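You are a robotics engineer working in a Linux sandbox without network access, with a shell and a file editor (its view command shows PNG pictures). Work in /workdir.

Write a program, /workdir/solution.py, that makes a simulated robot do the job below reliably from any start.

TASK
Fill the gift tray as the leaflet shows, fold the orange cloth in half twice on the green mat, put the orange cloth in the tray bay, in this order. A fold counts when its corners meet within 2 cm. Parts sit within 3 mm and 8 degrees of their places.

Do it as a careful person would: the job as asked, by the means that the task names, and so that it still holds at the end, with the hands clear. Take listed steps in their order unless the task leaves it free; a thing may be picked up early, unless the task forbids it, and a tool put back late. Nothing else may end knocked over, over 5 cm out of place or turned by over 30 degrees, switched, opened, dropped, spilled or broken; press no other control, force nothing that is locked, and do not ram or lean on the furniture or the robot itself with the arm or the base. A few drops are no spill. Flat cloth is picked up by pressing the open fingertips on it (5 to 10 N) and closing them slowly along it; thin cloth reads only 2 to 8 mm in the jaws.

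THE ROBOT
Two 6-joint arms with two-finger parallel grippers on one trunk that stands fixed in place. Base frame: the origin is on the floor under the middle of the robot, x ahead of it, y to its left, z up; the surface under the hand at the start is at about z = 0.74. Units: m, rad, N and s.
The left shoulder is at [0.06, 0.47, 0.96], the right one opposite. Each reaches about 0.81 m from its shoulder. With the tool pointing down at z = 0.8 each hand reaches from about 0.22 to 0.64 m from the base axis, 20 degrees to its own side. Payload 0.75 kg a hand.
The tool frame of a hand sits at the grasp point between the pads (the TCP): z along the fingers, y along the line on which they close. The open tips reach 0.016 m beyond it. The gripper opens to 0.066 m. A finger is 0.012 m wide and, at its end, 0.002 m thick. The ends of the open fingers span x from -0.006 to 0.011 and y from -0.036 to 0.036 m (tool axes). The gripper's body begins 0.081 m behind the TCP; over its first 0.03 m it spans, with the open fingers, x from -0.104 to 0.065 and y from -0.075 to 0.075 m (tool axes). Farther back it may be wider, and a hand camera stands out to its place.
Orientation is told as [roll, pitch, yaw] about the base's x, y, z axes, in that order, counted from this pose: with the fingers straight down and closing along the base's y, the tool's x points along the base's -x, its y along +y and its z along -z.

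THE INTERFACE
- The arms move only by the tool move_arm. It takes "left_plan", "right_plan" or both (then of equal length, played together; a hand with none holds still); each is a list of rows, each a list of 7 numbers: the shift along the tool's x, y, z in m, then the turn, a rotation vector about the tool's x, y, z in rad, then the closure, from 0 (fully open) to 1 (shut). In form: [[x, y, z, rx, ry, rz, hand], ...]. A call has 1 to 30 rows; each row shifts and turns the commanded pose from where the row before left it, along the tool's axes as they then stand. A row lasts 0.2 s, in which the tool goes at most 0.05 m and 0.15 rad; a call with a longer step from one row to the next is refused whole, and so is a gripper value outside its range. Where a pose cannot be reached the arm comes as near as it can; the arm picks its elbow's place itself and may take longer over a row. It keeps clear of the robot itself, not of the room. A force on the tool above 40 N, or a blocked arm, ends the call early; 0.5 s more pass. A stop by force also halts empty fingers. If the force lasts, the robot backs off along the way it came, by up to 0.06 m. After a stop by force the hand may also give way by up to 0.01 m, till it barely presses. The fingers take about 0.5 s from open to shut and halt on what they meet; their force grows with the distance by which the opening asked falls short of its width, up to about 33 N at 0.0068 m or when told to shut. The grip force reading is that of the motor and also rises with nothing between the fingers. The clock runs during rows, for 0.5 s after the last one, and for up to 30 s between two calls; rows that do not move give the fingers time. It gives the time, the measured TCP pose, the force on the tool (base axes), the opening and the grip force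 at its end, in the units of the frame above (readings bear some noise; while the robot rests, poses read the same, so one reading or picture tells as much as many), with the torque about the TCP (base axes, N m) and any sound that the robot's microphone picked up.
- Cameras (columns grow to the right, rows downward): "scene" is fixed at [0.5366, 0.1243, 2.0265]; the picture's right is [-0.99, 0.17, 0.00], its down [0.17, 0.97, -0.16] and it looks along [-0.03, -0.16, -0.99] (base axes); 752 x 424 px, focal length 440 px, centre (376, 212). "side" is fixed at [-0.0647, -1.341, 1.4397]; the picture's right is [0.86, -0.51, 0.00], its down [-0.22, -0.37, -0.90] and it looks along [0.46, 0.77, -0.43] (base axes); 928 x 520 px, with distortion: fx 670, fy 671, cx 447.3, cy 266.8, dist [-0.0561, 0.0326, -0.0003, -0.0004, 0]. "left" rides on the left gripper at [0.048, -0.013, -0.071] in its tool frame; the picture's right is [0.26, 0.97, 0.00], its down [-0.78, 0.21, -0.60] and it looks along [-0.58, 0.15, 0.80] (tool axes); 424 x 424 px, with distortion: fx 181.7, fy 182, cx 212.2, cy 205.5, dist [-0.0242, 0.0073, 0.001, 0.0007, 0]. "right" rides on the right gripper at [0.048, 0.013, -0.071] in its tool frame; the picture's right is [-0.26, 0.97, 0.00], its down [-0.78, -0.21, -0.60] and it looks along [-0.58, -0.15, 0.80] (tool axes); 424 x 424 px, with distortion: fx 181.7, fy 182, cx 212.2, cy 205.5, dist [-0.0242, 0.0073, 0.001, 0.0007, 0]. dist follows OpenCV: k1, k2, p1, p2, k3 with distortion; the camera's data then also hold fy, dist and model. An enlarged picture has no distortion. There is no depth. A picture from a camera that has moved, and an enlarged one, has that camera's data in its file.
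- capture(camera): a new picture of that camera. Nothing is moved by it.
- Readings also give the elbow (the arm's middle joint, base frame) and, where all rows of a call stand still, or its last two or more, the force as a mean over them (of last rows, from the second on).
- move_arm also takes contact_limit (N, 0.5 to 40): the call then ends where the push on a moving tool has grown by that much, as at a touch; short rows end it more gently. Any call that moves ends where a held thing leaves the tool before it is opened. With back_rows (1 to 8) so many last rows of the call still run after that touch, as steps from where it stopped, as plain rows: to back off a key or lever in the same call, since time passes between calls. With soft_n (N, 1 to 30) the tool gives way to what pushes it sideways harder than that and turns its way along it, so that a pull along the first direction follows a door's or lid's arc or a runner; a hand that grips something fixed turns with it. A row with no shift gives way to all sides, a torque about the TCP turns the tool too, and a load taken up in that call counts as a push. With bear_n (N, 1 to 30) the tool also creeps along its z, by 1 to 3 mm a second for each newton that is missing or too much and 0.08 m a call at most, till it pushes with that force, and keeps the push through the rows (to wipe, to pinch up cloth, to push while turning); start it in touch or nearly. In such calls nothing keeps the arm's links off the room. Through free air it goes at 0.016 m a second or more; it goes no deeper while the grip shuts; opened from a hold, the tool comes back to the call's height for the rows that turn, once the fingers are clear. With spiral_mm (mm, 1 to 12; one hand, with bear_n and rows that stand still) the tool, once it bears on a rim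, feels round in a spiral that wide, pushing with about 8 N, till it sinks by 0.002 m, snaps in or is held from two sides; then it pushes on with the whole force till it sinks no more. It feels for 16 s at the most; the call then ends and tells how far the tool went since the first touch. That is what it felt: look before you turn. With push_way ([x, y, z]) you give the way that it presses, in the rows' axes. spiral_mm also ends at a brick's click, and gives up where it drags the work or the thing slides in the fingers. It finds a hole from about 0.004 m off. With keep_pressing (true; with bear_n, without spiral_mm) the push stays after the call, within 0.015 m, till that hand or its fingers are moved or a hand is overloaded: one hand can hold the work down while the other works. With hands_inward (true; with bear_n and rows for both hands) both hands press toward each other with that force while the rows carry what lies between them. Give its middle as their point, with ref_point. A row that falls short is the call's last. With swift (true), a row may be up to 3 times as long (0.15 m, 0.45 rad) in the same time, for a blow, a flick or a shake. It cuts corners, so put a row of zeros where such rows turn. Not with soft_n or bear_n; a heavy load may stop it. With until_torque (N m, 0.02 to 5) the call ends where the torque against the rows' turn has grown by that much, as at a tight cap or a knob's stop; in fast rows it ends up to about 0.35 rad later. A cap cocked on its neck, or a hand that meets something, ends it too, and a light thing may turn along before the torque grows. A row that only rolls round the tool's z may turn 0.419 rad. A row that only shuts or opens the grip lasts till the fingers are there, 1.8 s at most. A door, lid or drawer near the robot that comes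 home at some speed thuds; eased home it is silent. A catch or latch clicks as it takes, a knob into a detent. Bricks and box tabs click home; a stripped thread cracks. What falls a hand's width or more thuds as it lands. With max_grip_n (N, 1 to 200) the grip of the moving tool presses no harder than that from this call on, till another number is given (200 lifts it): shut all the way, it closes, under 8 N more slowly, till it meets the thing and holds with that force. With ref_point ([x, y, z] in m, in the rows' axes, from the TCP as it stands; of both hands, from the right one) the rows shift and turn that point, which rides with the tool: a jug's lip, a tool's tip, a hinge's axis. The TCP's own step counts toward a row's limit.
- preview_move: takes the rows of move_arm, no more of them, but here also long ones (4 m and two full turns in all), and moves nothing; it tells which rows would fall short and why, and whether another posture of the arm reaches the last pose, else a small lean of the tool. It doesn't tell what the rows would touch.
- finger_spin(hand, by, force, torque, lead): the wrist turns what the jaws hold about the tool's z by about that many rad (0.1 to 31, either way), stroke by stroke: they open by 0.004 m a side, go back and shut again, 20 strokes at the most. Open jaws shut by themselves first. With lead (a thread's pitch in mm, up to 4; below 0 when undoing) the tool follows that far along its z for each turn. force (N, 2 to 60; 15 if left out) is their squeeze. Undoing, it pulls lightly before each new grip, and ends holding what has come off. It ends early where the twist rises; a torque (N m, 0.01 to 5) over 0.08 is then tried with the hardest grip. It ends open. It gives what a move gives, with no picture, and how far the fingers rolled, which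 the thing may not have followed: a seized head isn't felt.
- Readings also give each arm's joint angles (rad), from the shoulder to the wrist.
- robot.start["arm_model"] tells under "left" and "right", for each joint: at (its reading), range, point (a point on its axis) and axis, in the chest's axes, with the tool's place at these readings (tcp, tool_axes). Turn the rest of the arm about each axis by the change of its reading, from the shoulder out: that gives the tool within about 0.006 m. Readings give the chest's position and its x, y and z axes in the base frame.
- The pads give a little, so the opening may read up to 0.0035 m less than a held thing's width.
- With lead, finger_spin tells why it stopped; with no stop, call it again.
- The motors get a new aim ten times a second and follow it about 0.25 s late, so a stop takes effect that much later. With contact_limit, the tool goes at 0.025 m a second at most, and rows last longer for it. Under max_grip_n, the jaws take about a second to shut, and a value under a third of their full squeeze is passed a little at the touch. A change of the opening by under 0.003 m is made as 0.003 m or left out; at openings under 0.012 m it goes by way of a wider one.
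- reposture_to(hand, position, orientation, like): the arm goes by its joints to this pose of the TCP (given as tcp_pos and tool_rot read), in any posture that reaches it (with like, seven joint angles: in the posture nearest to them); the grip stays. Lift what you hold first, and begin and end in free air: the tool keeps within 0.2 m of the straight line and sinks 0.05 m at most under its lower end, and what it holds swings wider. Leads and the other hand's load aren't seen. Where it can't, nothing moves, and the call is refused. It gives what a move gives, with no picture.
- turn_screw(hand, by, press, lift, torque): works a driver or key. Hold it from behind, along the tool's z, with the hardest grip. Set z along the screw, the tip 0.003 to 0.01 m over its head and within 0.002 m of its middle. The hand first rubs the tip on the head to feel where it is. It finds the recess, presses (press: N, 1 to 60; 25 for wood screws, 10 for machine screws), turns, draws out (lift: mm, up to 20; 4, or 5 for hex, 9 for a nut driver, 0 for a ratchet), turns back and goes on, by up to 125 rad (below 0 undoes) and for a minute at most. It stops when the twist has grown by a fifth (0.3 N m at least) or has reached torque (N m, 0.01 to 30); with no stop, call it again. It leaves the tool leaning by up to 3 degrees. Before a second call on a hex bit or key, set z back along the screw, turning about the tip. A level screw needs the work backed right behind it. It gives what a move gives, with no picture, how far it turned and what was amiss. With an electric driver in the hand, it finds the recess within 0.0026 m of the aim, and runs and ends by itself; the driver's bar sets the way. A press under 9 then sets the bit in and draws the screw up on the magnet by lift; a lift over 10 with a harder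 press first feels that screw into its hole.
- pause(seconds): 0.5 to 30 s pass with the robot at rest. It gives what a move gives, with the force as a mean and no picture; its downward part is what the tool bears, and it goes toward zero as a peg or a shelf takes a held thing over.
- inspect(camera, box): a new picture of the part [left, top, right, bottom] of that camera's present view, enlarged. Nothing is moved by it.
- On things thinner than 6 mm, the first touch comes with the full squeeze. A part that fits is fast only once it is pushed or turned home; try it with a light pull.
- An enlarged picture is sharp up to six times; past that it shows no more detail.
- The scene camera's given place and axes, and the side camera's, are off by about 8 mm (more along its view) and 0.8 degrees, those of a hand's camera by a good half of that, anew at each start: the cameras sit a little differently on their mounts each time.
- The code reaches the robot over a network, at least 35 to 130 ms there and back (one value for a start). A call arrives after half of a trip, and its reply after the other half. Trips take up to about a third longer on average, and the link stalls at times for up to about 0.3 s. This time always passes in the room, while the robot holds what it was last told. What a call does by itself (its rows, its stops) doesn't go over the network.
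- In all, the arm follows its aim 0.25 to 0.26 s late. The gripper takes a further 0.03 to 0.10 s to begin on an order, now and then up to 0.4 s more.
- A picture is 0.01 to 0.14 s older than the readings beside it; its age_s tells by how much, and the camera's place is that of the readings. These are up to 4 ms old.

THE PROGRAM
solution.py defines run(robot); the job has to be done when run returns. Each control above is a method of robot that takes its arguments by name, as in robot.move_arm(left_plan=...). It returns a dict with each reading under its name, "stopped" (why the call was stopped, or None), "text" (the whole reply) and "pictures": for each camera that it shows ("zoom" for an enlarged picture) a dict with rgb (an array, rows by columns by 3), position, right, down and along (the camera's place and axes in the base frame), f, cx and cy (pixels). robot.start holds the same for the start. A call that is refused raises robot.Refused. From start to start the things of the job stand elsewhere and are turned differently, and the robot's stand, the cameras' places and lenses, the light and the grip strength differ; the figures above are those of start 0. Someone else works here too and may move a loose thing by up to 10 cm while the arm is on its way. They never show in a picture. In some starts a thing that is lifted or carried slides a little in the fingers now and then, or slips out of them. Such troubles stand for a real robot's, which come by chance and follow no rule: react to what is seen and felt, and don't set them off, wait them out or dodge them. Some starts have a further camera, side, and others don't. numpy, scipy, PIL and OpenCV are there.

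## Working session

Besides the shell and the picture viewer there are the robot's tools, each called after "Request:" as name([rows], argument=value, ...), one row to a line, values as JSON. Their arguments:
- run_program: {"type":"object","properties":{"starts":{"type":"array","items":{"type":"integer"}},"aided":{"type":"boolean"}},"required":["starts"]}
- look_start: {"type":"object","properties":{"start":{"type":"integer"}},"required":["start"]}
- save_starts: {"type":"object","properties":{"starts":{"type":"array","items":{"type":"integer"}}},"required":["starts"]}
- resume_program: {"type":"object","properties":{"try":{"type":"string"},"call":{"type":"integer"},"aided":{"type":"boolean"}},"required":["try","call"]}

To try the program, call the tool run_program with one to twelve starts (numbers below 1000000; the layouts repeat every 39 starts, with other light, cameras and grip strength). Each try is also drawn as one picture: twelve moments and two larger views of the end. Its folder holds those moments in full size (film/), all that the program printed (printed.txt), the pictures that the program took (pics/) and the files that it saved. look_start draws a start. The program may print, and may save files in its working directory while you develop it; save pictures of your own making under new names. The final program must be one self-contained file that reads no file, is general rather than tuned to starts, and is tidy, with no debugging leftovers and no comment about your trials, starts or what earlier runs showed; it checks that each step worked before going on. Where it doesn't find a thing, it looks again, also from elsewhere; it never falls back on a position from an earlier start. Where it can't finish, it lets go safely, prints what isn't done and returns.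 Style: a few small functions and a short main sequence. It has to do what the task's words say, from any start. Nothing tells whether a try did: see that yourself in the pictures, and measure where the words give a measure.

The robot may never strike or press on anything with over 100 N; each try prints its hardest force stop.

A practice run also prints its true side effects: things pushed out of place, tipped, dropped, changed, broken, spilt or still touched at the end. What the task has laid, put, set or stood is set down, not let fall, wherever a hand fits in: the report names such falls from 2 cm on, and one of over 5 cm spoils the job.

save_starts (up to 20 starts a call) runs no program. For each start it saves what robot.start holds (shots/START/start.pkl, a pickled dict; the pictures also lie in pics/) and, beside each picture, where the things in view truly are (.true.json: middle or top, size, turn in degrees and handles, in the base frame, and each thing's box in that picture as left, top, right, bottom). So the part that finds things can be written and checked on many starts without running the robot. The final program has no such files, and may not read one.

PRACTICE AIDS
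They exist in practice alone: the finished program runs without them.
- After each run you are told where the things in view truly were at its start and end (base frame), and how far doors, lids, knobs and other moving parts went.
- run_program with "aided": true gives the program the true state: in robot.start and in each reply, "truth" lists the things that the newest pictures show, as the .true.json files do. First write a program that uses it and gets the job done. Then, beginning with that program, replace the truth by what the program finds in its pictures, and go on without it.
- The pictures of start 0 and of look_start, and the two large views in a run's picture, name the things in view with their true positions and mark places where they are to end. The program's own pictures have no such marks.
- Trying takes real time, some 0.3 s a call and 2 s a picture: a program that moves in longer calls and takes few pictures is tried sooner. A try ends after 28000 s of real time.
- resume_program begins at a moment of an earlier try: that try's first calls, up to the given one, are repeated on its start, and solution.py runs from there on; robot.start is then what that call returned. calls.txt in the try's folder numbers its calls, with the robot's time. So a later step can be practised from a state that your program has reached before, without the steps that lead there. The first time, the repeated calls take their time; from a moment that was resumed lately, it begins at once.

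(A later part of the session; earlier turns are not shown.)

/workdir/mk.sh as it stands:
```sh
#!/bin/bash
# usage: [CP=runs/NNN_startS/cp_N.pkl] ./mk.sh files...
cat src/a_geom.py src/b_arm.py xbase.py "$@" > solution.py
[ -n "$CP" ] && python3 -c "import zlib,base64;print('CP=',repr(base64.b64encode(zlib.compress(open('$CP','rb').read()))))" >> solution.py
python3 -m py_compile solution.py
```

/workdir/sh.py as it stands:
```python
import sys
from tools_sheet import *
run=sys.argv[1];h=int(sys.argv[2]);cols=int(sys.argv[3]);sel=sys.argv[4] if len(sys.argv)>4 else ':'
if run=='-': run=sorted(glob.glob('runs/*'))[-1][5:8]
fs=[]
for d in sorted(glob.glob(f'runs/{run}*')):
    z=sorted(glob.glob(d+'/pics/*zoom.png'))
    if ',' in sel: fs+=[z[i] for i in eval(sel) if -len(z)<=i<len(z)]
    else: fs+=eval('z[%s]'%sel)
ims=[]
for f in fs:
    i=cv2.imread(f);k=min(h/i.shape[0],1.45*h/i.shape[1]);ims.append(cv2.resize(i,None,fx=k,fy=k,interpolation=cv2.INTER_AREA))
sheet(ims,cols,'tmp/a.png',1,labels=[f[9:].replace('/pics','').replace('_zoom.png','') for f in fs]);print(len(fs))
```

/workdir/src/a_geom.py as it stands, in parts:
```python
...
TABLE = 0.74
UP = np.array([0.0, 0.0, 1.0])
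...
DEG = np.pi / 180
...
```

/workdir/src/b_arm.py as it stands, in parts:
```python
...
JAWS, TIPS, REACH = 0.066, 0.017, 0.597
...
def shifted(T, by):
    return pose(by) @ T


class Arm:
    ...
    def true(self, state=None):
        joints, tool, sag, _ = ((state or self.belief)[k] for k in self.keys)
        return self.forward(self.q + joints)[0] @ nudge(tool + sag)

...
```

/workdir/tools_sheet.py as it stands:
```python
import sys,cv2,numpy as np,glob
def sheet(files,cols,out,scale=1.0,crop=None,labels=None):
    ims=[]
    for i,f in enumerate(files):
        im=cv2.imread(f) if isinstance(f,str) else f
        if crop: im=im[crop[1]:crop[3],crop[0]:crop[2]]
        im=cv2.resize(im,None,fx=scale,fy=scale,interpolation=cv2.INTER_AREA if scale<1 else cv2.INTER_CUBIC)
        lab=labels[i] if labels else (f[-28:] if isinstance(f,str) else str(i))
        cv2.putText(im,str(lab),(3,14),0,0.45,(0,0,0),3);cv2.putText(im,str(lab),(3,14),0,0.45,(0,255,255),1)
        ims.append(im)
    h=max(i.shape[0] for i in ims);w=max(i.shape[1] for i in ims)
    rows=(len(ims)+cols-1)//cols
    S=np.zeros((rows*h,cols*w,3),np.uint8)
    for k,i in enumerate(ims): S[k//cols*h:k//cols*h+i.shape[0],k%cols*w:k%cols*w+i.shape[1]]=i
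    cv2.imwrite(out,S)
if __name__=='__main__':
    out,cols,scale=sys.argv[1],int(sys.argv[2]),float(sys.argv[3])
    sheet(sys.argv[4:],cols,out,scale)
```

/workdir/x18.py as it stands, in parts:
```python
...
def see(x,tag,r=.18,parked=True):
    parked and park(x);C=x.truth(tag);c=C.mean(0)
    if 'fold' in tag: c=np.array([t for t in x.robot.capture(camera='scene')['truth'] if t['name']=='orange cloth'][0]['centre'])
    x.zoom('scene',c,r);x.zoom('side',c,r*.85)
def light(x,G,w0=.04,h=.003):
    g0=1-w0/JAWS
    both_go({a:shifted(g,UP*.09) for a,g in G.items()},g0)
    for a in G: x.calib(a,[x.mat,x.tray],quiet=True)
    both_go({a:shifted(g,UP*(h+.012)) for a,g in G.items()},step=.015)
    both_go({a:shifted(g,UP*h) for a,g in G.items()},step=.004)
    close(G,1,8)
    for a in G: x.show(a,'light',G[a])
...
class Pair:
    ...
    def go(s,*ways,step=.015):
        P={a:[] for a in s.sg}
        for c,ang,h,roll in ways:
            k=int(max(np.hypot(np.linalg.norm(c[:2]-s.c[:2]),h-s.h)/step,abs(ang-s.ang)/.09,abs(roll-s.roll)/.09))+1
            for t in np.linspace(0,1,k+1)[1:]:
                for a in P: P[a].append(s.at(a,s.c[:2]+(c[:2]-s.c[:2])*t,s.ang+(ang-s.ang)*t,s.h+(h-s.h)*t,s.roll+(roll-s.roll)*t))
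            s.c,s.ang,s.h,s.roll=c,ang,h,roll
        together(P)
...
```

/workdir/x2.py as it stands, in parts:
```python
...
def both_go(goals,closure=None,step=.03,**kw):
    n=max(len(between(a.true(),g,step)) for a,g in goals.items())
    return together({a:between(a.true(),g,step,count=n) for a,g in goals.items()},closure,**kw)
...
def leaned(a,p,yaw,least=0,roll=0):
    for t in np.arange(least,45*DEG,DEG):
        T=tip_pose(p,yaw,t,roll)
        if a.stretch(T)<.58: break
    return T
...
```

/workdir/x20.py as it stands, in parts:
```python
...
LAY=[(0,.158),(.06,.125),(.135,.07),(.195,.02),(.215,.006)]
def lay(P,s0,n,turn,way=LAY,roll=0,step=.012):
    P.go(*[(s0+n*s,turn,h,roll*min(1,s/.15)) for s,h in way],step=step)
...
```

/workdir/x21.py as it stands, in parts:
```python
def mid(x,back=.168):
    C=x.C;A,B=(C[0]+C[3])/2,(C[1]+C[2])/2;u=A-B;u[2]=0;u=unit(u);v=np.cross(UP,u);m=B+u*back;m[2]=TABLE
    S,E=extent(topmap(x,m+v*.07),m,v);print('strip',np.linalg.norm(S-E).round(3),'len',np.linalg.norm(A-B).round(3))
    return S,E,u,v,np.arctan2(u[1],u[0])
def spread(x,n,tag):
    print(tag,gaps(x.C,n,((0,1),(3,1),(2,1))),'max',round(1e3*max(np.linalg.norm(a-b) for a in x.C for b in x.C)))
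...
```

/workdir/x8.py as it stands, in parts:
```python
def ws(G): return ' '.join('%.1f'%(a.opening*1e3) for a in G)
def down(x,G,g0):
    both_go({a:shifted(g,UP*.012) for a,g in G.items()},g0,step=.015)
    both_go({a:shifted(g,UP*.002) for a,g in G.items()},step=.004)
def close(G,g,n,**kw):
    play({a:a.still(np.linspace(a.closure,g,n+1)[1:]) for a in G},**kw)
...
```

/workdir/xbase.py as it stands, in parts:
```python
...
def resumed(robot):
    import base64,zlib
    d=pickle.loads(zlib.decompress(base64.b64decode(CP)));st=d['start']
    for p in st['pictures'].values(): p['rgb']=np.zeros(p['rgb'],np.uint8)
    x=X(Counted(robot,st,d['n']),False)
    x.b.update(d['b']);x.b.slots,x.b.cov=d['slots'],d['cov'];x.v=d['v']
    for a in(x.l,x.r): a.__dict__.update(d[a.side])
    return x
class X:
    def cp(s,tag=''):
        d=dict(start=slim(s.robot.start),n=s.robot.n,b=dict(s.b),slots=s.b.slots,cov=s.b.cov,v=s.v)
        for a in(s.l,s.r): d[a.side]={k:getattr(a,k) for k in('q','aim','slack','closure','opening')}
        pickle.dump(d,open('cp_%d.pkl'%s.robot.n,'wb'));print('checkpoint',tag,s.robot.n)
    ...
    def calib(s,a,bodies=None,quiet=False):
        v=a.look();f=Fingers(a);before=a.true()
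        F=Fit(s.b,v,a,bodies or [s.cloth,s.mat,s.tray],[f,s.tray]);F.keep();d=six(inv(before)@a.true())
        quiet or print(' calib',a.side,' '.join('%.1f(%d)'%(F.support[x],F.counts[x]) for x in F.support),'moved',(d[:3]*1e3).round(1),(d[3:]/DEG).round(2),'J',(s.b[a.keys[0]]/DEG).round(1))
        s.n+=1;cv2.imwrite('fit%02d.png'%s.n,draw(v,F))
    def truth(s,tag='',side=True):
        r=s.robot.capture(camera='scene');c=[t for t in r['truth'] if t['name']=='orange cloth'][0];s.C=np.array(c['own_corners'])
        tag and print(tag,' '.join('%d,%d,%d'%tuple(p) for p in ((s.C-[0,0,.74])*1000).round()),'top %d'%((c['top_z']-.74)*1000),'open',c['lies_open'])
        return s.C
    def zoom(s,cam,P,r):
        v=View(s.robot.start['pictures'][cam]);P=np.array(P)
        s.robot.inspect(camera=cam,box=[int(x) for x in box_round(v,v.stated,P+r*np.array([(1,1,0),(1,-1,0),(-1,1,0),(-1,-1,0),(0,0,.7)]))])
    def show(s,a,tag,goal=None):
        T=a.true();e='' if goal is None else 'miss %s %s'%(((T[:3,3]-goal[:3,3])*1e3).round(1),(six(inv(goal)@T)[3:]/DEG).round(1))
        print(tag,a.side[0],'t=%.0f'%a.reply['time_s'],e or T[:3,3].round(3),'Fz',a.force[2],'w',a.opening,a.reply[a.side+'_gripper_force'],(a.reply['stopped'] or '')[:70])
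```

View /workdir/tmp/a.png

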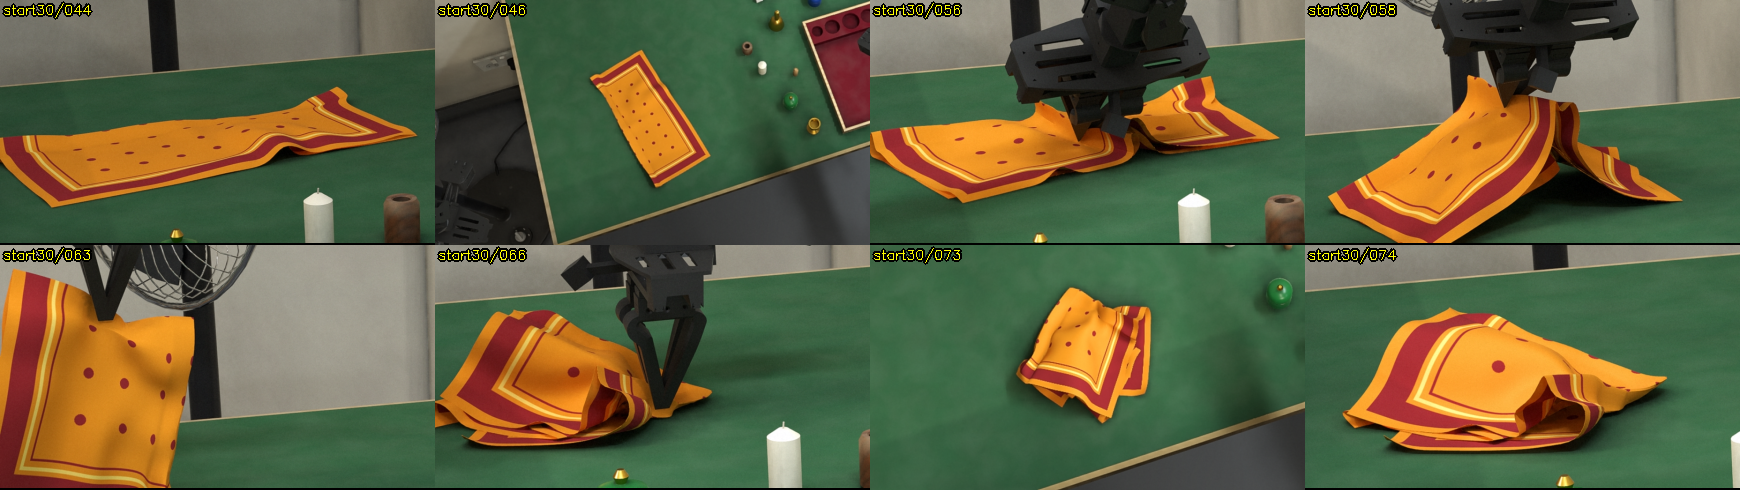

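```bash
cd /workdir && for f in x3r.py x6r.py x9r.py x10r.py x11r.py x12r.py x13r.py x14r.py x15r.py x16r.py x17r.py; do echo "## $f"; cut -c1-190 $f; done | head -260
```

```text
## x3r.py
def preview(a,goal):
    row=[*map(float,six(inv(a.forward(a.aim)[0])@goal)),0.0]
    return a.robot.preview_move(**{a.side+'_plan':[row]})['text']
def trial(x,a,P,inward,yaw,bite,out,roll=0,tilt=0,f=7,film=True):
    op=bite+out;g0=1-op/JAWS;G=tip_pose(P+inward*(bite-op/2),yaw,tilt)
    sgn=np.sign(G[:3,1]@inward);G=G@pose((0,0,TIPS))@pose(rotvec=(-sgn*roll,0,0))@pose((0,0,-TIPS))
    print('TRIAL',a.side,bite,out,roll/DEG,'inner-outer height',((carry(G,[0,sgn*op/2,TIPS])-carry(G,[0,-sgn*op/2,TIPS]))[2]*1e3).round(1))
    a.go(shifted(G,UP*.06),g0);a.go(shifted(G,UP*.012),step=.015);a.go(shifted(G,UP*.002),step=.004);x.show(a,'touch',G)
    a.play(a.still([g0]*4),bear_n=f);x.show(a,'bear',G)
    for seg in np.split(np.linspace(g0,1,10)[1:],3):
        a.play(a.still(seg),bear_n=f);x.zoom('side',P+inward*.02,.045)
    x.show(a,'shut',G)
    a.go(shifted(a.true(),UP*.04+inward*.02));x.zoom('side',P+inward*.02+UP*.01,.045);x.truth('lifted');x.show(a,'lifted')
    a.go(shifted(G,UP*.01-inward*.02));a.play(a.still([.5,0]));a.go(shifted(a.true(),UP*.12))
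def run(robot):
    x=X(robot);prep(x);l,r=x.l,x.r
    if x.id==30:
        for a,s in((l,1),(r,-1)):
            for px in(.26,.23,.2,.17):
                for z in (.74,.78): print(a.side,px,z,preview(a,tip_pose([px,s*.15,z],-s*90*DEG,10*DEG))[:200])
    l.go(tool_pose([.25,.45,1.0]))
    V={30:[(.058,.008,0),(.058,.008,1.5)],15:[(.04,.008,2),(.064,.002-.0,-0)],21:[(.03,.008,3),(.068,-.002,0)]}[x.id]
    for k,(bite,out,roll) in enumerate(V):
        C=x.truth('start');u=unit(C[2]-C[1]);v=np.cross(UP,u);yaw=np.arctan2(u[1],u[0])
        r.go(tool_pose(C[1]+u*.1+UP*.13,yaw+90*DEG));x.calib(r,[x.mat,x.tray]+[x.cloth]*(k==0))
        if k==0: trial(x,r,C[1]+v*.018,u,yaw+90*DEG,bite,out,roll*DEG)
        else: trial(x,r,C[2]-u*.018,v,yaw,bite,out,roll*DEG,20*DEG)
## x6r.py
def ws(G): return ' '.join('%.1f/%.0f'%(a.opening*1e3,a.reply[a.side+'_gripper_force']) for a in G)
def down(x,G,g0):
    both_go({a:shifted(g,UP*.04) for a,g in G.items()},g0)
    both_go({a:shifted(g,UP*.012) for a,g in G.items()},step=.015)
    both_go({a:shifted(g,UP*.002) for a,g in G.items()},step=.004)
def close(G,g,n,**kw):
    play({a:a.still(np.linspace(a.closure,g,n+1)[1:]) for a in G},**kw)
def test(x,G,kind):
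    down(x,G,0)
    if kind=='slow':
        close(G,0,4,bear_n=6);close(G,1,30,bear_n=6)
    if kind=='light':
        close(G,0,6,bear_n=2);close(G,1,12,bear_n=2)
    if kind=='hard':
        close(G,0,4,bear_n=14);close(G,1,12,bear_n=14)
    if kind=='two':
        close(G,0,4,bear_n=6);close(G,.5,6,bear_n=6);H={a:a.true() for a in G}
        both_go({a:shifted(H[a],UP*.008) for a in G},step=.004);x.zoom('side',tip(x.r),.05)
        both_go({a:shifted(H[a],UP*.001) for a in G},step=.004)
        close(G,.5,3,bear_n=5);close(G,1,6,bear_n=5)
    if kind=='retry':
        close(G,0,4,bear_n=6);close(G,.85,10,bear_n=6);H={a:a.true() for a in G}
        both_go({a:shifted(H[a],UP*.025) for a in G},step=.008);close(G,.4,2);x.zoom('side',tip(x.r)-UP*.02,.05)
        both_go({a:shifted(H[a],UP*.003) for a in G},step=.006);close(G,1,6)
    F=[a.force[2] for a in G];w=ws(G);x.zoom('side',tip(x.r),.05)
    both_go({a:shifted(a.true(),UP*.04) for a in G},step=.015);print('RESULT',kind,'Fz',F,w,'->',ws(G));x.zoom('side',tip(x.r)-UP*.03,.05)
    both_go({a:shifted(G[a],UP*.008) for a in G},step=.015);close(G,.5,2);both_go({a:shifted(G[a],UP*.08) for a in G})
def run(robot):
    x=X(robot);prep(x);l,r=x.l,x.r
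    V={30:['two','light','slow'],20:['retry','hard','two'],2:['light','retry','slow'],15:['slow','two','hard']}[x.id]
    for k,kind in enumerate(V):
        C=x.truth();u=unit(C[2]-C[1]+C[3]-C[0]);v=np.cross(UP,u);yaw=np.arctan2(u[1],u[0])
        L,R=[((C[0]+C[3])/2,(C[1]+C[2])/2),(C[0]+u*.057,C[1]+u*.057),(C[3]-u*.057,C[2]-u*.057)][k]
        G={l:leaned(l,L-v*.028,yaw-90*DEG,0),r:leaned(r,R+v*.028,yaw+90*DEG,0)}
        both_go({a:shifted(g,UP*.07) for a,g in G.items()},0)
        if k==0:
            for a in G: x.calib(a,quiet=True)
        test(x,G,kind)
## x9r.py
def ends(x,off,inset=.028):
    l,r=x.l,x.r;C=x.truth();u,v,yaw=axes(C)
    return {l:leaned(l,(C[2]+C[3])/2-u*inset+v*off,yaw),r:leaned(r,(C[0]+C[1])/2+u*inset+v*off,yaw)},yaw
def report(x,tag):
    l,r=x.l,x.r;C=x.truth(tag);u,v,yaw=axes(C)
    print('   w',ws([r,l]),'near',[round(1e3*abs((C[i]-tip(r))@v)) for i in (0,1)],'far',[round(1e3*abs((C[i]-tip(l))@v)) for i in (3,2)])
    x.zoom('side',C.mean(0),.16)
def run(robot):
    x=X(robot);prep(x);l,r=x.l,x.r
    kind={5:'straddle',20:'walk',2:'walk2',15:'light'}[x.id]
    G,yaw=ends(x,.035)
    both_go({a:shifted(g,UP*.09) for a,g in G.items()},0)
    for a in G: x.calib(a,quiet=True)
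    down(x,G,0);f=5
    if kind=='light':
        report(x,'down');close(G,.4,6);report(x,'.4');close(G,1,8);report(x,'shut');r.look([106,106,318,318])
    elif kind=='straddle':
        close(G,0,4,bear_n=f);report(x,'pressed');close(G,.4,6,bear_n=f);report(x,'.4');close(G,1,8,bear_n=f);report(x,'shut');r.look([106,106,318,318])
    else:
        close(G,0,4,bear_n=f);close(G,.35 if kind=='walk' else .6,6,bear_n=f);report(x,'seed')
        both_go({a:shifted(G[a],UP*.006) for a in G});close(G,0,3)
        both_go({a:shifted(G[a],UP*.05) for a in G})
        G,yaw=ends(x,0);down(x,G,0);close(G,0,4,bear_n=f);report(x,'pressed');close(G,1,12,bear_n=f);report(x,'shut');r.look([106,106,318,318])
    if min(a.opening for a in G)<.0005: return
    C=hang_lay(x,yaw,np.pi/2,[.47,.02],.14)
    print('gaps',((C[0]-C[1])*1e3).round(),((C[3]-C[2])*1e3).round())
## x10r.py
def press_close(G,f=4):
    close(G,0,4,bear_n=f);close(G,1,10,bear_n=f)
    if max(a.opening for a in G)>.006: close(G,1,4,bear_n=f)
def run(robot):
    x=X(robot);prep(x);l,r=x.l,x.r
    kind={30:'x',20:'diag',2:'x',15:'diag'}[x.id]
    C=x.truth('start');u,v,yaw=axes(C);sg={l:1,r:-1};far={l:C[3],r:C[2]};near={l:C[0],r:C[1]}
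    if kind=='x':
        off={a:-u*.039-v*sg[a]*.016 for a in sg};Y={a:yaw-sg[a]*90*DEG for a in sg}
    else:
        off={a:-unit(u+v*sg[a])*.046 for a in sg};Y={a:yaw-sg[a]*45*DEG for a in sg}
    # fold the near edge away from the robot or the far edge toward it
    G={a:leaned(a,far[a]+off[a],Y[a]) for a in sg}
    print('stretch',[round(a.stretch(g),3) for a,g in G.items()])
    both_go({a:shifted(g,UP*.09) for a,g in G.items()},0)
    for a in G: x.calib(a,quiet=True)
    down(x,G,0);x.cp('down');press_close(G)
    for a in G: x.show(a,'shut',G[a])
    x.truth('shut');x.zoom('side',tip(r),.06)
    if min(a.opening for a in G)<.0005: return
    both_go({a:shifted(a.true(),UP*.03) for a in G},step=.015)
    P0={a:far[a]+off[a] for a in G};P1={a:near[a]+off[a]*[0,1,0]+u*.01 for a in G}
    def at(a,t): return toward(a,P0[a]+(P1[a]-P0[a])*(1-np.cos(t*np.pi))/2+UP*(.012+.10*np.sin(t*np.pi)),Y[a])
    together({a:[at(a,t) for t in np.linspace(.1,.5,9)] for a in G});x.zoom('side',C.mean(0),.17)
    together({a:[at(a,t) for t in np.linspace(.55,1,10)] for a in G});x.zoom('side',C.mean(0),.17);print(ws(G));x.truth('over');x.cp('over')
    close(G,.6,3);both_go({a:shifted(a.true(),UP*.08) for a in G});park(x)
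    C=x.truth('folded');print('gaps',((C[0]-C[3])*1e3).round(),((C[1]-C[2])*1e3).round());c=C.mean(0)+u*.08
    x.zoom('scene',c,.19);x.zoom('side',c,.17);x.cp('folded')
## x11r.py
def ends(x,off,inset=.028):
    l,r=x.l,x.r;C=x.truth();u,v,yaw=axes(C)
    return {l:leaned(l,(C[2]+C[3])/2-u*inset+v*off,yaw),r:leaned(r,(C[0]+C[1])/2+u*inset+v*off,yaw)},yaw
def report(x,tag):
    l,r=x.l,x.r;C=x.truth(tag);u,v,yaw=axes(C)
    print('   w',ws([r,l]),'near',[round(1e3*abs((C[i]-tip(r))@v)) for i in (0,1)],'far',[round(1e3*abs((C[i]-tip(l))@v)) for i in (3,2)],'z',(1e3*(tip(r)[2]-TABLE)).round(1),(1e3*(tip(l)[2]
    x.zoom('side',C.mean(0),.16)
def run(robot):
    x=X(robot);prep(x);l,r=x.l,x.r
    h={20:.006,30:.004,2:.009}[x.id]
    G,yaw=ends(x,.035,.04)
    both_go({a:shifted(g,UP*.09) for a,g in G.items()},0)
    for a in G: x.calib(a,quiet=True)
    both_go({a:shifted(g,UP*.025) for a,g in G.items()},.15,step=.015);x.cp('above')
    both_go({a:shifted(g,UP*h) for a,g in G.items()},step=.005)
    close(G,1,10);report(x,'shut');r.look([106,106,318,318]);x.cp('shut')
    if min(a.opening for a in G)<.0005: return
    C=hang_lay(x,yaw,np.pi/2,[.34,.02],.128,way=1,H=.2,L=.2)
    print('gaps',((C[0]-C[1])*1e3).round(),((C[3]-C[2])*1e3).round());x.cp('folded')
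## x12r.py
def sweep(x,G,d,g1,n,depth):
    """close to g1 while the hands travel by d"""
    g=np.linspace(next(iter(G)).closure,g1,n+1)[1:]
    paths={a:[shifted(G[a],d*t-UP*depth) for t in np.linspace(0,1,n+1)[1:]] for a in G}
    play({a:push_rows(a,paths[a],g) for a in G})
    for a in G: G[a]=shifted(G[a],d)
def push_rows(a,path,g):
    """rows relative to the last commanded pose, no feedback"""
    rows=[]
    for T,c in zip(path,g):
        rows.append([*map(float,six(inv(a.cmd)@T)),float(c)]);a.cmd=T
    a.closure=float(g[-1]);a.aim_lost=True
    return rows
def run(robot):
    x=X(robot);prep(x);l,r=x.l,x.r
    C=x.truth('start');u,v,yaw=axes(C);ins=.028
    G={l:leaned(l,(C[0]+C[3])/2-v*ins,yaw-90*DEG),r:leaned(r,(C[1]+C[2])/2+v*ins,yaw+90*DEG)}
    both_go({a:shifted(g,UP*.09) for a,g in G.items()},0)
    for a in G: x.calib(a,quiet=True)
    down(x,G,0);x.cp('down')
    for a in G: a.cmd=shifted(G[a],UP*.002)
    Z=np.zeros(3);D=.012
    sweep(x,G,Z,0,3,D)
    for a in G: x.show(a,'pressed',G[a])
    order={30:'vsuv',20:'usvs',2:'svus',15:'vuvs'}[x.id];sign=1
    for k in order:
        d={'s':Z,'u':u*.05,'v':v*.05}[k]*sign
        sweep(x,G,d*.2,0,2,D);sweep(x,G,d,.45,8,D)
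        x.truth(k+' closed');x.zoom('side',C.mean(0),.17);r.look([106,106,318,318]);l.look([106,106,318,318])
        sweep(x,G,-d*1.2,0,8,D);x.truth('  reopened')
## x13r.py
def touch(a,G,limit=2):
    a.go(shifted(G,UP*.012),step=.03);a.go(shifted(G,UP*.004),step=.004)
def run(robot):
    x=resumed(robot);l,r=x.l,x.r
    C=x.truth('start');u=np.array([1.,0,0]);v=np.array([0,1.,0])
    P={r:C[0]+u*.02+v*.04,l:C[3]+u*.02-v*.04};sg={l:1,r:-1}
    G={a:leaned(a,P[a],-sg[a]*90*DEG) for a in P}
    both_go({a:shifted(g,UP*.05) for a,g in G.items()},1)
    for a in G: x.calib(a,[x.mat,x.tray])
    both_go({a:shifted(g,UP*.012) for a,g in G.items()},step=.015)
    both_go({a:shifted(g,UP*.004) for a,g in G.items()},step=.004);x.cp('near')
    for k,z in enumerate([.002,0,-.002,-.005]):
        both_go({a:shifted(g,UP*z) for a,g in G.items()},step=.004)
        G={a:shifted(g,-u*.02) for a,g in G.items()}
        both_go({a:shifted(g,UP*z) for a,g in G.items()},step=.005)
        for a in G: x.show(a,'z%.0f'%(z*1e3),G[a])
        x.truth('  slid');x.zoom('side',[.45,0,.74],.15)
## x14r.py
def run(robot):
    x=X(robot);prep(x);l,r=x.l,x.r
    V={30:(.047,.003,.003),20:(.047,.008,.008),2:(.066,.003,.003),15:(.047,.024,.024),21:(.036,.004,.004),27:(.055,.004,.004)}[x.id];g0=1-V[0]/JAWS
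    for k,off in enumerate((0,.0971,-.0971)):
        C=x.truth();u,v,yaw=axes(C)
        L,R=[((C[0]+C[3])/2,(C[1]+C[2])/2),(C[0]+u*.0729,C[1]+u*.0729),(C[3]-u*.0729,C[2]-u*.0729)][k]
        G={l:leaned(l,L-v*V[1],yaw-90*DEG),r:leaned(r,R+v*V[2],yaw+90*DEG)}
        both_go({a:shifted(g,UP*.08) for a,g in G.items()},g0)
        for a in G: k or x.calib(a,quiet=True)
        down(x,G,g0);close(G,g0,4,bear_n=3)
        close(G,(1+g0)/2,6,bear_n=3);w=ws(G);r.look([126,76,298,248]);l.look([126,76,298,248])
        close(G,1,8,bear_n=3)
        if max(a.opening for a in G)>.006: close(G,1,4,bear_n=3)
        w2=ws(G);F=[a.force[2] for a in G]
        both_go({a:shifted(G[a],UP*.04) for a in G},step=.015);both_go({a:shifted(G[a],UP*.04) for a in G})
        C=x.truth();print('RESULT',V,k,w,'|',w2,'|',ws(G),F,'lengths',[round(1e3*abs((C[i]-tip(a))@u)) for a,i in((l,0),(l,3),(r,1),(r,2))]);x.zoom('side',tip(r)+v*.04-UP*.03,.08)
        both_go({a:shifted(G[a],UP*.006) for a in G},step=.015);close(G,.5,2);both_go({a:shifted(G[a],UP*.08) for a in G})
## x15r.py
def ridge_drag(x,target,turn,f=4):
    l=x.l;C=x.truth('start');u,v,yaw=axes(C);c=C.mean(0);c[2]=TABLE;p=c+v*.035
    y0=yaw if turn<0 else yaw
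    g=leaned(l,p,y0)
    l.go(shifted(g,UP*.09),0);x.calib(l,quiet=True);down(x,{l:g},0);close([l],0,3,bear_n=f);x.show(l,'pressed',g)
    t0=tip(l);n=int(max(abs(turn-yaw)/.08,np.linalg.norm(target-c[:2])/.012))+1;path=[]
    for t in np.linspace(0,1,n+1)[1:]:
        a=yaw+(turn-yaw)*t;cc=c+(np.r_[target,TABLE]-c)*t
        path.append(toward(l,cc+.035*np.array([-np.sin(a),np.cos(a),0]),a))
    l.play(l.rows(path,0),bear_n=f);x.show(l,'dragged',path[-1])
    l.go(shifted(l.true(),UP*.06));park(x);C=x.truth('end');u,v,yaw=axes(C)
    print('RESULT centre',C.mean(0)[:2].round(3),'yaw',round(yaw/DEG),'want',target,round(turn/DEG),'sides',[round(1e3*np.linalg.norm(C[i]-C[i-1])) for i in range(4)])
    x.zoom('scene',C.mean(0),.24);x.zoom('side',C.mean(0),.2)
def run(robot):
    x=X(robot);prep(x)
    V={1:0,4:45,6:90,9:-45,16:-90,17:45}
    ridge_drag(x,np.array([.44,.08]),V.get(x.id,45)*DEG)
## x16r.py
def low_pose(p,yaw,roll,w,tilt=0):
    """lower fingertip at p"""
    return tool_pose(p,yaw,tilt,roll)@inv(pose((.0035,-np.sign(roll)*(w/2+.001),TIPS)))
def scoop(x,a,P,n,yaw,roll,w,f,depth,rise=0,tilt=0,tag=''):
    g0=1-w/JAWS;G=low_pose(P-n*.012,yaw,roll,w,tilt);pw=[float(t) for t in -G[2,:3]]
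    a.go(shifted(G,UP*.04),g0);down(x,{a:G},g0);close([a],g0,3,bear_n=f,push_way=pw);x.show(a,'pressed',G)
    T=a.true();k=int((depth+.012)/.004)
    a.play(a.rows([shifted(T,n*(depth+.012)*t) for t in np.linspace(0,1,k+1)[1:]],g0),bear_n=f,push_way=pw);x.show(a,'slid',shifted(G,n*(depth+.012)))
    a.look([132,100,292,260])
    if rise:
        T=a.true();a.go(shifted(T,UP*(rise+.012)+n*rise),step=.004);x.show(a,'risen',G)
    else: a.go(shifted(a.true(),UP*.012),step=.004)
    a.look([132,100,292,260])
    close([a],1,4);w1=a.opening
    a.go(shifted(a.true(),UP*.03));a.look([132,100,292,260]);print('RESULT',tag,round(roll/DEG),f,depth,rise,w1,a.opening)
    a.go(shifted(G,UP*.006+n*.005));close([a],g0,2);a.go(shifted(G,UP*.01-n*.02));a.go(shifted(G,UP*.05-n*.02))
def run(robot):
    x=X(robot);prep(x);l=x.l
    V={30:[(45,4,.025,0),(45,12,.025,0),(45,4,.006,.012),(25,4,.025,0)],20:[(52,4,.025,0),(35,8,.025,0),(25,4,.006,.012),(10,4,.006,.012)]}[x.id]
    for k,(roll,f,depth,rise) in enumerate(V):
        C=x.truth('start');u,v,yaw=axes(C);P=C[0]+(C[3]-C[0])*[.5,.07,.93,.28][k];P[2]=TABLE
        if k==0: l.go(shifted(low_pose(P+v*.012,yaw,-roll*DEG,.025),UP*.1));x.calib(l)
        scoop(x,l,P,-v,yaw,-roll*DEG,.025,f,depth,rise)
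## x17r.py
def tuck(x,G,w0,w1,f=4,lift=0,n=6):
    g0,g1=1-w0/JAWS,1-w1/JAWS
    both_go({a:shifted(g,UP*.05) for a,g in G.items()},g0)
    down(x,G,g0);close(G,g0,3,bear_n=f);close(G,g1,n,bear_n=f)
    for a in G: x.show(a,'shut',G[a])
    if lift:
        both_go({a:shifted(G[a],UP*lift) for a in G},step=.015);both_go({a:shifted(G[a],UP*lift) for a in G});print('lifted',ws(G))
```

```bash
cd /workdir && cat >> x21.py <<'EOF'
def along(x,u,tag):
    C=x.truth();d=C@u;v=np.cross(UP,u)
    print(tag,'inner len %d outer len %d | outer short far %d near %d | across far %d near %d'%tuple(1e3*np.array([d[0]-d[1],d[3]-d[2],d[0]-d[3],d[2]-d[1],(C[0]-C[3])@v,(C[1]-C[2])@v])))
def finish2(x,way=1,roll=0,grow=.003,lay_way=None):
    l,r=x.l,x.r
    if min(l.opening,r.opening)<.0007: print('EMPTY');return
    P=Pair(x,least=28*DEG);P.half+=grow;turn=90*DEG;n=np.array([way,0,0.]);s0=np.array([.31 if way>0 else .53,.04,0])
    P.go((P.c,P.ang,.19,0),(s0,turn,.19,0),step=.025);C=x.truth();print('hung z',((C[:,2]-TABLE)*1e3).round(),ws(P.sg));x.zoom('side',s0+UP*.84,.13);x.cp('hung2')
    lay(P,s0,n,turn,lay_way or LAY,roll=roll);close(P.sg,.7,2);both_go({a:shifted(a.true(),UP*.08+n*.02) for a in P.sg});see(x,'fold2',.13);spread(x,n,'FOLD2');x.cp('fold2')
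def fold_2seq(x,lift=.025,inl=.022,inr=.03,w0=.048,f=3):
    l,r=x.l,x.r;x.truth('start');S,E,u,v,yaw=mid(x);along(x,u,'flat');g0=1-w0/JAWS;m=(S+E)/2
    G={l:leaned(l,S-v*inl,yaw-90*DEG,28*DEG),r:leaned(r,E+v*inr,yaw+90*DEG,28*DEG)}
    both_go({a:shifted(g,UP*.09) for a,g in G.items()},g0)
    for a in G: x.calib(a,[x.mat,x.tray],quiet=True)
    down(x,G,g0);close([r],g0,3,bear_n=f,keep_pressing=True);close([l],g0,3,bear_n=f);close([l],1,8,bear_n=f)
    if l.opening>.006: close([l],1,4,bear_n=f)
    along(x,u,'left shut');x.zoom('side',m,.11)
    l.go(shifted(G[l],UP*lift),step=.01);l.go(shifted(G[l],UP*lift));along(x,u,'left up');x.zoom('side',m,.11)
    close([r],1,10,bear_n=f)
    if r.opening>.006: close([r],1,4,bear_n=f)
    along(x,u,'right shut');x.zoom('side',m,.11)
    for a in G: x.show(a,'shut',G[a])
    both_go({a:shifted(g,UP*(lift+.02)) for a,g in G.items()},step=.01);along(x,u,'lifted');x.zoom('side',m,.11)
EOF
cat > x21r.py <<'EOF'
def run(robot):
    x=resumed(robot)
    fold_2seq(x);finish2(x)
EOF
cat > rs.sh <<'EOF'
#!/bin/bash
# usage: ./rs.sh runs/NNN_startS/cp_N.pkl 'python statements'
printf 'def run(robot):\n    x=resumed(robot);l,r=x.l,x.r\n    %s\n' "$2" > xr.py
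CP=$1 ./mk.sh x2.py x8.py x18.py x20.py x21.py xr.py
EOF
chmod +x rs.sh; ./rs.sh runs/031_start30/cp_35.pkl 'fold_2seq(x);finish2(x)'
```

```text
(no output)
```

Request:
resume_program(try="031_start30", call=35, aided=true)

```text
start 30: the program ran to its end; ended at 106 s after 34 calls; force stops 0; side effects: none; picture: runs/033_start30/film.png
truly, at the start (base frame, m): incense stand middle [0.526, -0.207, 0.757], turned -169.0 degrees; blue powder jar middle [0.605, -0.418, 0.765], turned 145.0 degrees; brass bell middle [0.572, -0.301, 0.779], turned 139.0 degrees; green powder jar middle [0.358, -0.265, 0.765], turned -14.0 degrees; brass candlestick middle [0.279, -0.298, 0.763], turned -128.0 degrees; white candle middle [0.461, -0.225, 0.765], turned -2.0 degrees; stubby incense stick middle [0.427, -0.302, 0.758], turned 3.0 degrees; orange cloth middle [0.439, 0.009, 0.742], its own corners [[0.257, 0.16, 0.74], [0.282, -0.168, 0.74], [0.621, -0.144, 0.74], [0.596, 0.185, 0.74]], 100% lying open; green mat top [0.547, -0.18, 0.74], turned -90.0 degrees; tray bay top [0.365, -0.485, 0.745], turned -90.0 degrees; red-lined gift tray middle [0.396, -0.485, 0.752], turned -90.0 degrees; leaflet middle [0.768, -0.468, 0.873], turned -82.0 degrees
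truly, at the end (base frame, m): incense stand middle [0.526, -0.207, 0.757], turned -169.0 degrees; blue powder jar middle [0.605, -0.418, 0.765], turned 145.0 degrees; brass bell middle [0.572, -0.301, 0.779], turned 139.0 degrees; green powder jar middle [0.358, -0.265, 0.765], turned -14.0 degrees; brass candlestick middle [0.279, -0.298, 0.763], turned -128.0 degrees; white candle middle [0.461, -0.225, 0.765], turned -2.0 degrees; stubby incense stick middle [0.427, -0.302, 0.758], turned 3.0 degrees; orange cloth middle [0.459, 0.06, 0.751], its own corners [[0.403, 0.025, 0.754], [0.372, 0.101, 0.767], [0.399, -0.048, 0.74], [0.405, -0.028, 0.741]], 23% lying open; green mat top [0.547, -0.18, 0.74], turned -90.0 degrees; tray bay top [0.365, -0.485, 0.745], turned -90.0 degrees; floor fan vanes middle [0.447, 0.684, 0.99], turned to 0.0 degrees (shut 0.0, open 180.0); red-lined gift tray middle [0.396, -0.485, 0.752], turned -90.0 degrees
truly, parts that move: floor fan vanes turns from 0 (shut) to 180 (open) degrees: 0 at the start, 0 to 0 on the way, 0 at the end
start 613,51,0 295,-27,0 293,-37,0 613,54,0 top 19 open 0.45
strip 0.149 len 0.33
flat inner len 327 outer len 332 | outer short far 0 near -4 | across far -2 near 9
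left shut inner len 321 outer len 327 | outer short far -2 near -4 | across far -7 near 6
left up inner len 320 outer len 323 | outer short far 0 near -2 | across far -7 near 8
right shut inner len 277 outer len 252 | outer short far 13 near 12 | across far 2 near 28
shut l t=83 miss [-1.2  0.9 23.6] [0.4 0.4 0.2] Fz -7.1 w 0.0018 32.8 
shut r t=87 miss [2.  4.9 1.5] [ 0.8 -0.8  0.5] Fz 7.9 w 0.0018 32.9 
lifted inner len 272 outer len 243 | outer short far 18 near 10 | across far 7 near 27
hung z [19.  5. 74. 72.] 1.8 1.8
checkpoint hung2 61
fold2 403,25,14 372,101,27 399,-48,0 405,-28,1 top 33 open 0.23
FOLD2 (31,-76,-13) (33,-129,-26) (27,-149,-27) max 154
checkpoint fold2 69
```

```bash
cd /workdir && python3 sh.py - 330 3 "(-7,-6,-5,-4,-3,-1)"
```

```text
6
```

View /workdir/tmp/a.png

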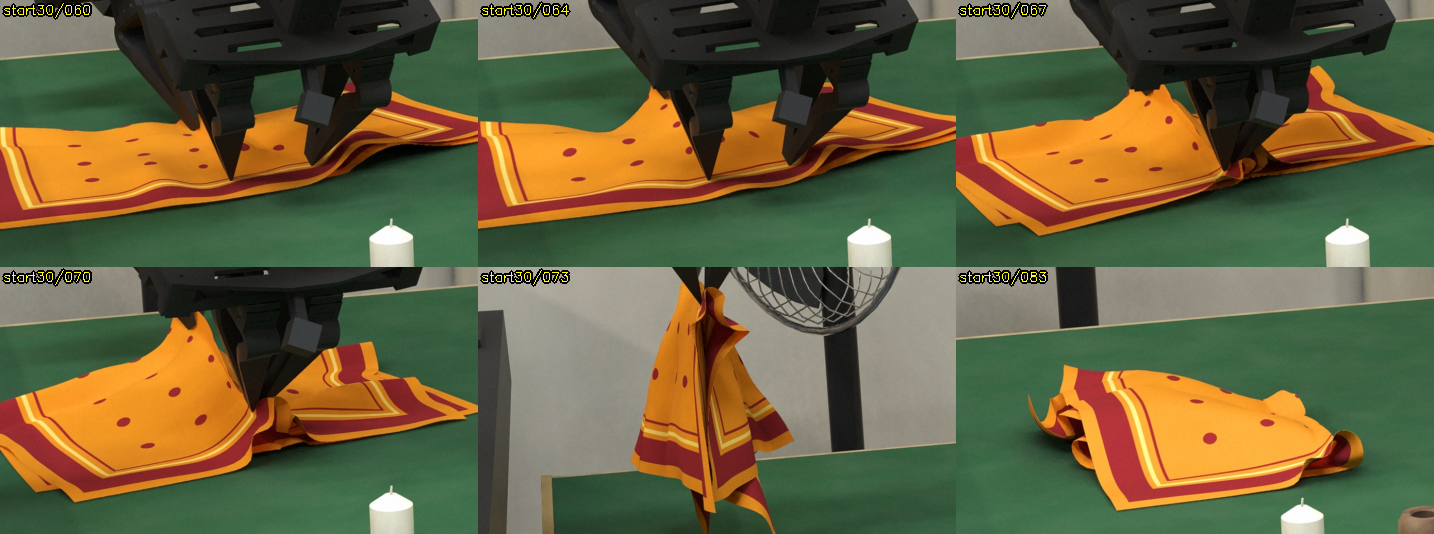

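```bash
cd /workdir && python3 -c "
import cv2,numpy as np
from tools_sheet import sheet
ims=[]
for n in ('064','067','070'):
    i=cv2.imread(f'runs/033_start30/pics/{n}_zoom.png');h,w=i.shape[:2];print(i.shape)
    ims.append(cv2.resize(i[int(h*.35):int(h*.9),int(w*.35):int(w*.85)],None,fx=1.3,fy=1.3,interpolation=cv2.INTER_CUBIC))
sheet(ims,3,'tmp/a.png',1)"
```

```text
(518, 928, 3)
(518, 928, 3)
(518, 928, 3)
```

View /workdir/tmp/a.png

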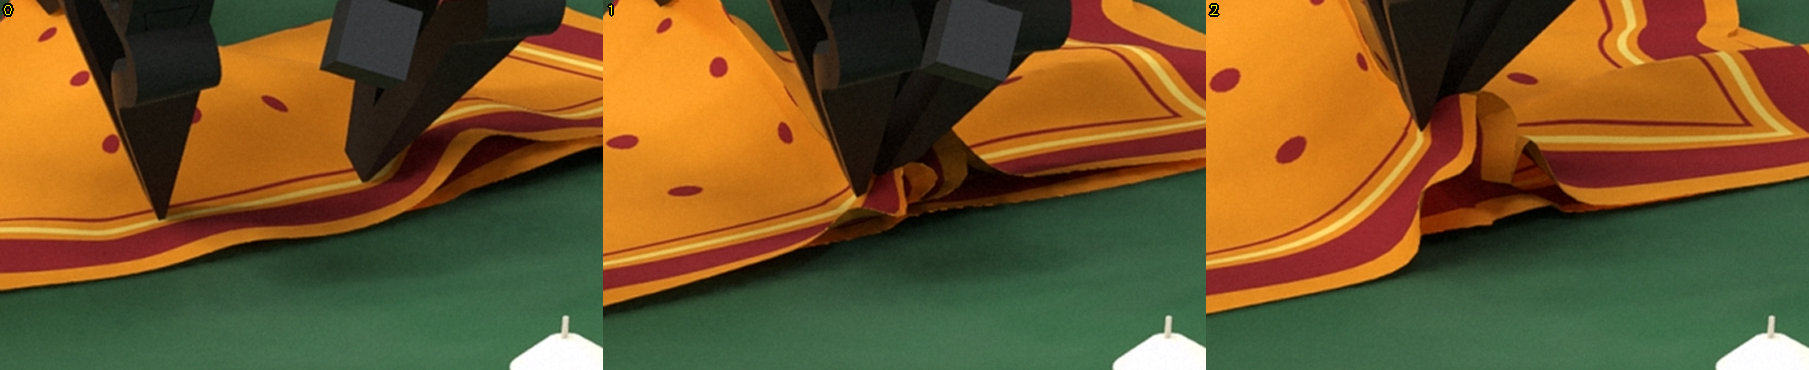

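```bash
cd /workdir && cat >> x21.py <<'EOF'
def walk(x,steps,w1=.004,back=.168):
    l,r=x.l,x.r;x.truth('start');S,E,u,v,yaw=mid(x,back);along(x,u,'flat');m=(S+E)/2
    r.go(shifted(leaned(r,m,yaw+90*DEG,10*DEG),UP*.09));x.calib(r,[x.mat,x.tray],quiet=True)
    for d,w0,h in steps:
        g=leaned(r,S-v*d,yaw+90*DEG,10*DEG);g0=1-w0/JAWS
        r.go(shifted(g,UP*.035),g0);r.go(shifted(g,UP*.014),step=.01);r.go(shifted(g,UP*max(h,.002)),step=.004)
        if h<0: close([r],g0,3,bear_n=-h);close([r],1-w1/JAWS,7,bear_n=-h);r.go(shifted(g,UP*.012),step=.005)
        else: close([r],1-w1/JAWS,6)
        x.show(r,'step',g);close([r],.65,2);r.go(shifted(g,UP*.05));along(x,u,'walk %d'%(d*1e3));x.zoom('side',m,.09)
    x.v=dict(S=S,E=E,u=u,v=v,yaw=yaw);x.cp('walked')
def take2(x,w0=.034,h=.002,inl=.022,inr=.025):
    l,r=x.l,x.r;S,E,u,v,yaw=(x.v[k] for k in('S','E','u','v','yaw'))
    G={l:leaned(l,S-v*inl,yaw-90*DEG,28*DEG),r:leaned(r,E+v*inr,yaw+90*DEG,28*DEG)}
    light(x,G,w0,h);along(x,u,'taken');x.zoom('side',(S+E)/2,.09)
    both_go({a:shifted(g,UP*.05) for a,g in G.items()},step=.01);along(x,u,'lifted');x.zoom('side',(S+E)/2+UP*.02,.09)
EOF
./rs.sh runs/031_start30/cp_35.pkl 'walk(x,[(.022,.048,-3),(.052,.04,.002),(.085,.04,.002),(.118,.04,.002)]);take2(x);finish2(x)'
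```

```text
(no output)
```

Request:
resume_program(try="031_start30", call=35, aided=true)

```text
start 30: the program ran to its end; ended at 155 s after 61 calls; force stops 0; side effects: none; picture: runs/034_start30/film.png
truly, at the start (base frame, m): incense stand middle [0.526, -0.207, 0.757], turned -169.0 degrees; blue powder jar middle [0.605, -0.418, 0.765], turned 145.0 degrees; brass bell middle [0.572, -0.301, 0.779], turned 139.0 degrees; green powder jar middle [0.358, -0.265, 0.765], turned -14.0 degrees; brass candlestick middle [0.279, -0.298, 0.763], turned -128.0 degrees; white candle middle [0.461, -0.225, 0.765], turned -2.0 degrees; stubby incense stick middle [0.427, -0.302, 0.758], turned 3.0 degrees; orange cloth middle [0.439, 0.009, 0.742], its own corners [[0.257, 0.16, 0.74], [0.282, -0.168, 0.74], [0.621, -0.144, 0.74], [0.596, 0.185, 0.74]], 100% lying open; green mat top [0.547, -0.18, 0.74], turned -90.0 degrees; tray bay top [0.365, -0.485, 0.745], turned -90.0 degrees; red-lined gift tray middle [0.396, -0.485, 0.752], turned -90.0 degrees; leaflet middle [0.768, -0.468, 0.873], turned -82.0 degrees
truly, at the end (base frame, m): incense stand middle [0.526, -0.207, 0.757], turned -169.0 degrees; blue powder jar middle [0.605, -0.418, 0.765], turned 145.0 degrees; brass bell middle [0.572, -0.301, 0.779], turned 139.0 degrees; green powder jar middle [0.358, -0.265, 0.765], turned -14.0 degrees; brass candlestick middle [0.279, -0.298, 0.763], turned -128.0 degrees; white candle middle [0.461, -0.225, 0.765], turned -2.0 degrees; stubby incense stick middle [0.427, -0.302, 0.758], turned 3.0 degrees; orange cloth middle [0.454, 0.07, 0.747], its own corners [[0.394, 0.086, 0.74], [0.329, 0.1, 0.74], [0.419, -0.073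, 0.74], [0.418, -0.022, 0.74]], 31% lying open; green mat top [0.547, -0.18, 0.74], turned -90.0 degrees; tray bay top [0.365, -0.485, 0.745], turned -90.0 degrees; floor fan vanes middle [0.447, 0.684, 0.99], turned to 0.0 degrees (shut 0.0, open 180.0); red-lined gift tray middle [0.396, -0.485, 0.752], turned -90.0 degrees
truly, parts that move: floor fan vanes turns from 0 (shut) to 180 (open) degrees: 0 at the start, 0 to 0 on the way, 0 at the end
start 613,51,0 295,-27,0 293,-37,0 613,54,0 top 19 open 0.45
strip 0.149 len 0.33
flat inner len 327 outer len 332 | outer short far 0 near -4 | across far -2 near 9
step r t=83 miss [-4.9 -3.9 53.2] [ 1.8 -1.5 -1.7] Fz 1.3 w 0.0045 0.0 
walk 22 inner len 327 outer len 332 | outer short far 0 near -4 | across far -2 near 9
step r t=92 miss [ 8.2  7.8 47. ] [ 2.5 -2.  -2.2] Fz -3.1 w 0.0045 0.0 
walk 52 inner len 327 outer len 332 | outer short far 0 near -4 | across far -2 near 9
step r t=101 miss [1.8 2.2 3.6] [ 0.6 -0.2  0. ] Fz 3.9 w 0.0036 0.0 
walk 85 inner len 319 outer len 300 | outer short far 5 near 13 | across far 1 near 23
step r t=117 miss [0.4 0.1 2.2] [ 0.1 -0.3  0.3] Fz 5.5 w 0.0039 0.2 
walk 118 inner len 283 outer len 247 | outer short far 9 near 27 | across far 2 near 29
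checkpoint walked 74
light l t=135 miss [ 1.2 -0.8  3.8] [-0.3 -0.3 -0.4] Fz 7.4 w 0.0018 12.7 
light r t=135 miss [0.7 0.4 1.8] [ 0.  -0.2  0.1] Fz 5.4 w 0.0021 7.0 
taken inner len 257 outer len 218 | outer short far 12 near 26 | across far 3 near 28
lifted inner len 245 outer len 198 | outer short far 17 near 29 | across far 7 near 32
hung z [23.  0. 86. 71.] 1.8 2.1
checkpoint hung2 88
fold2 394,86,0 329,100,0 419,-73,0 418,-22,0 top 33 open 0.31
FOLD2 (65,-14,0) (89,-122,0) (90,-173,0) max 195
checkpoint fold2 96
```

```bash
cd /workdir && python3 sh.py - 330 3 "-9:"
```

```text
9
```

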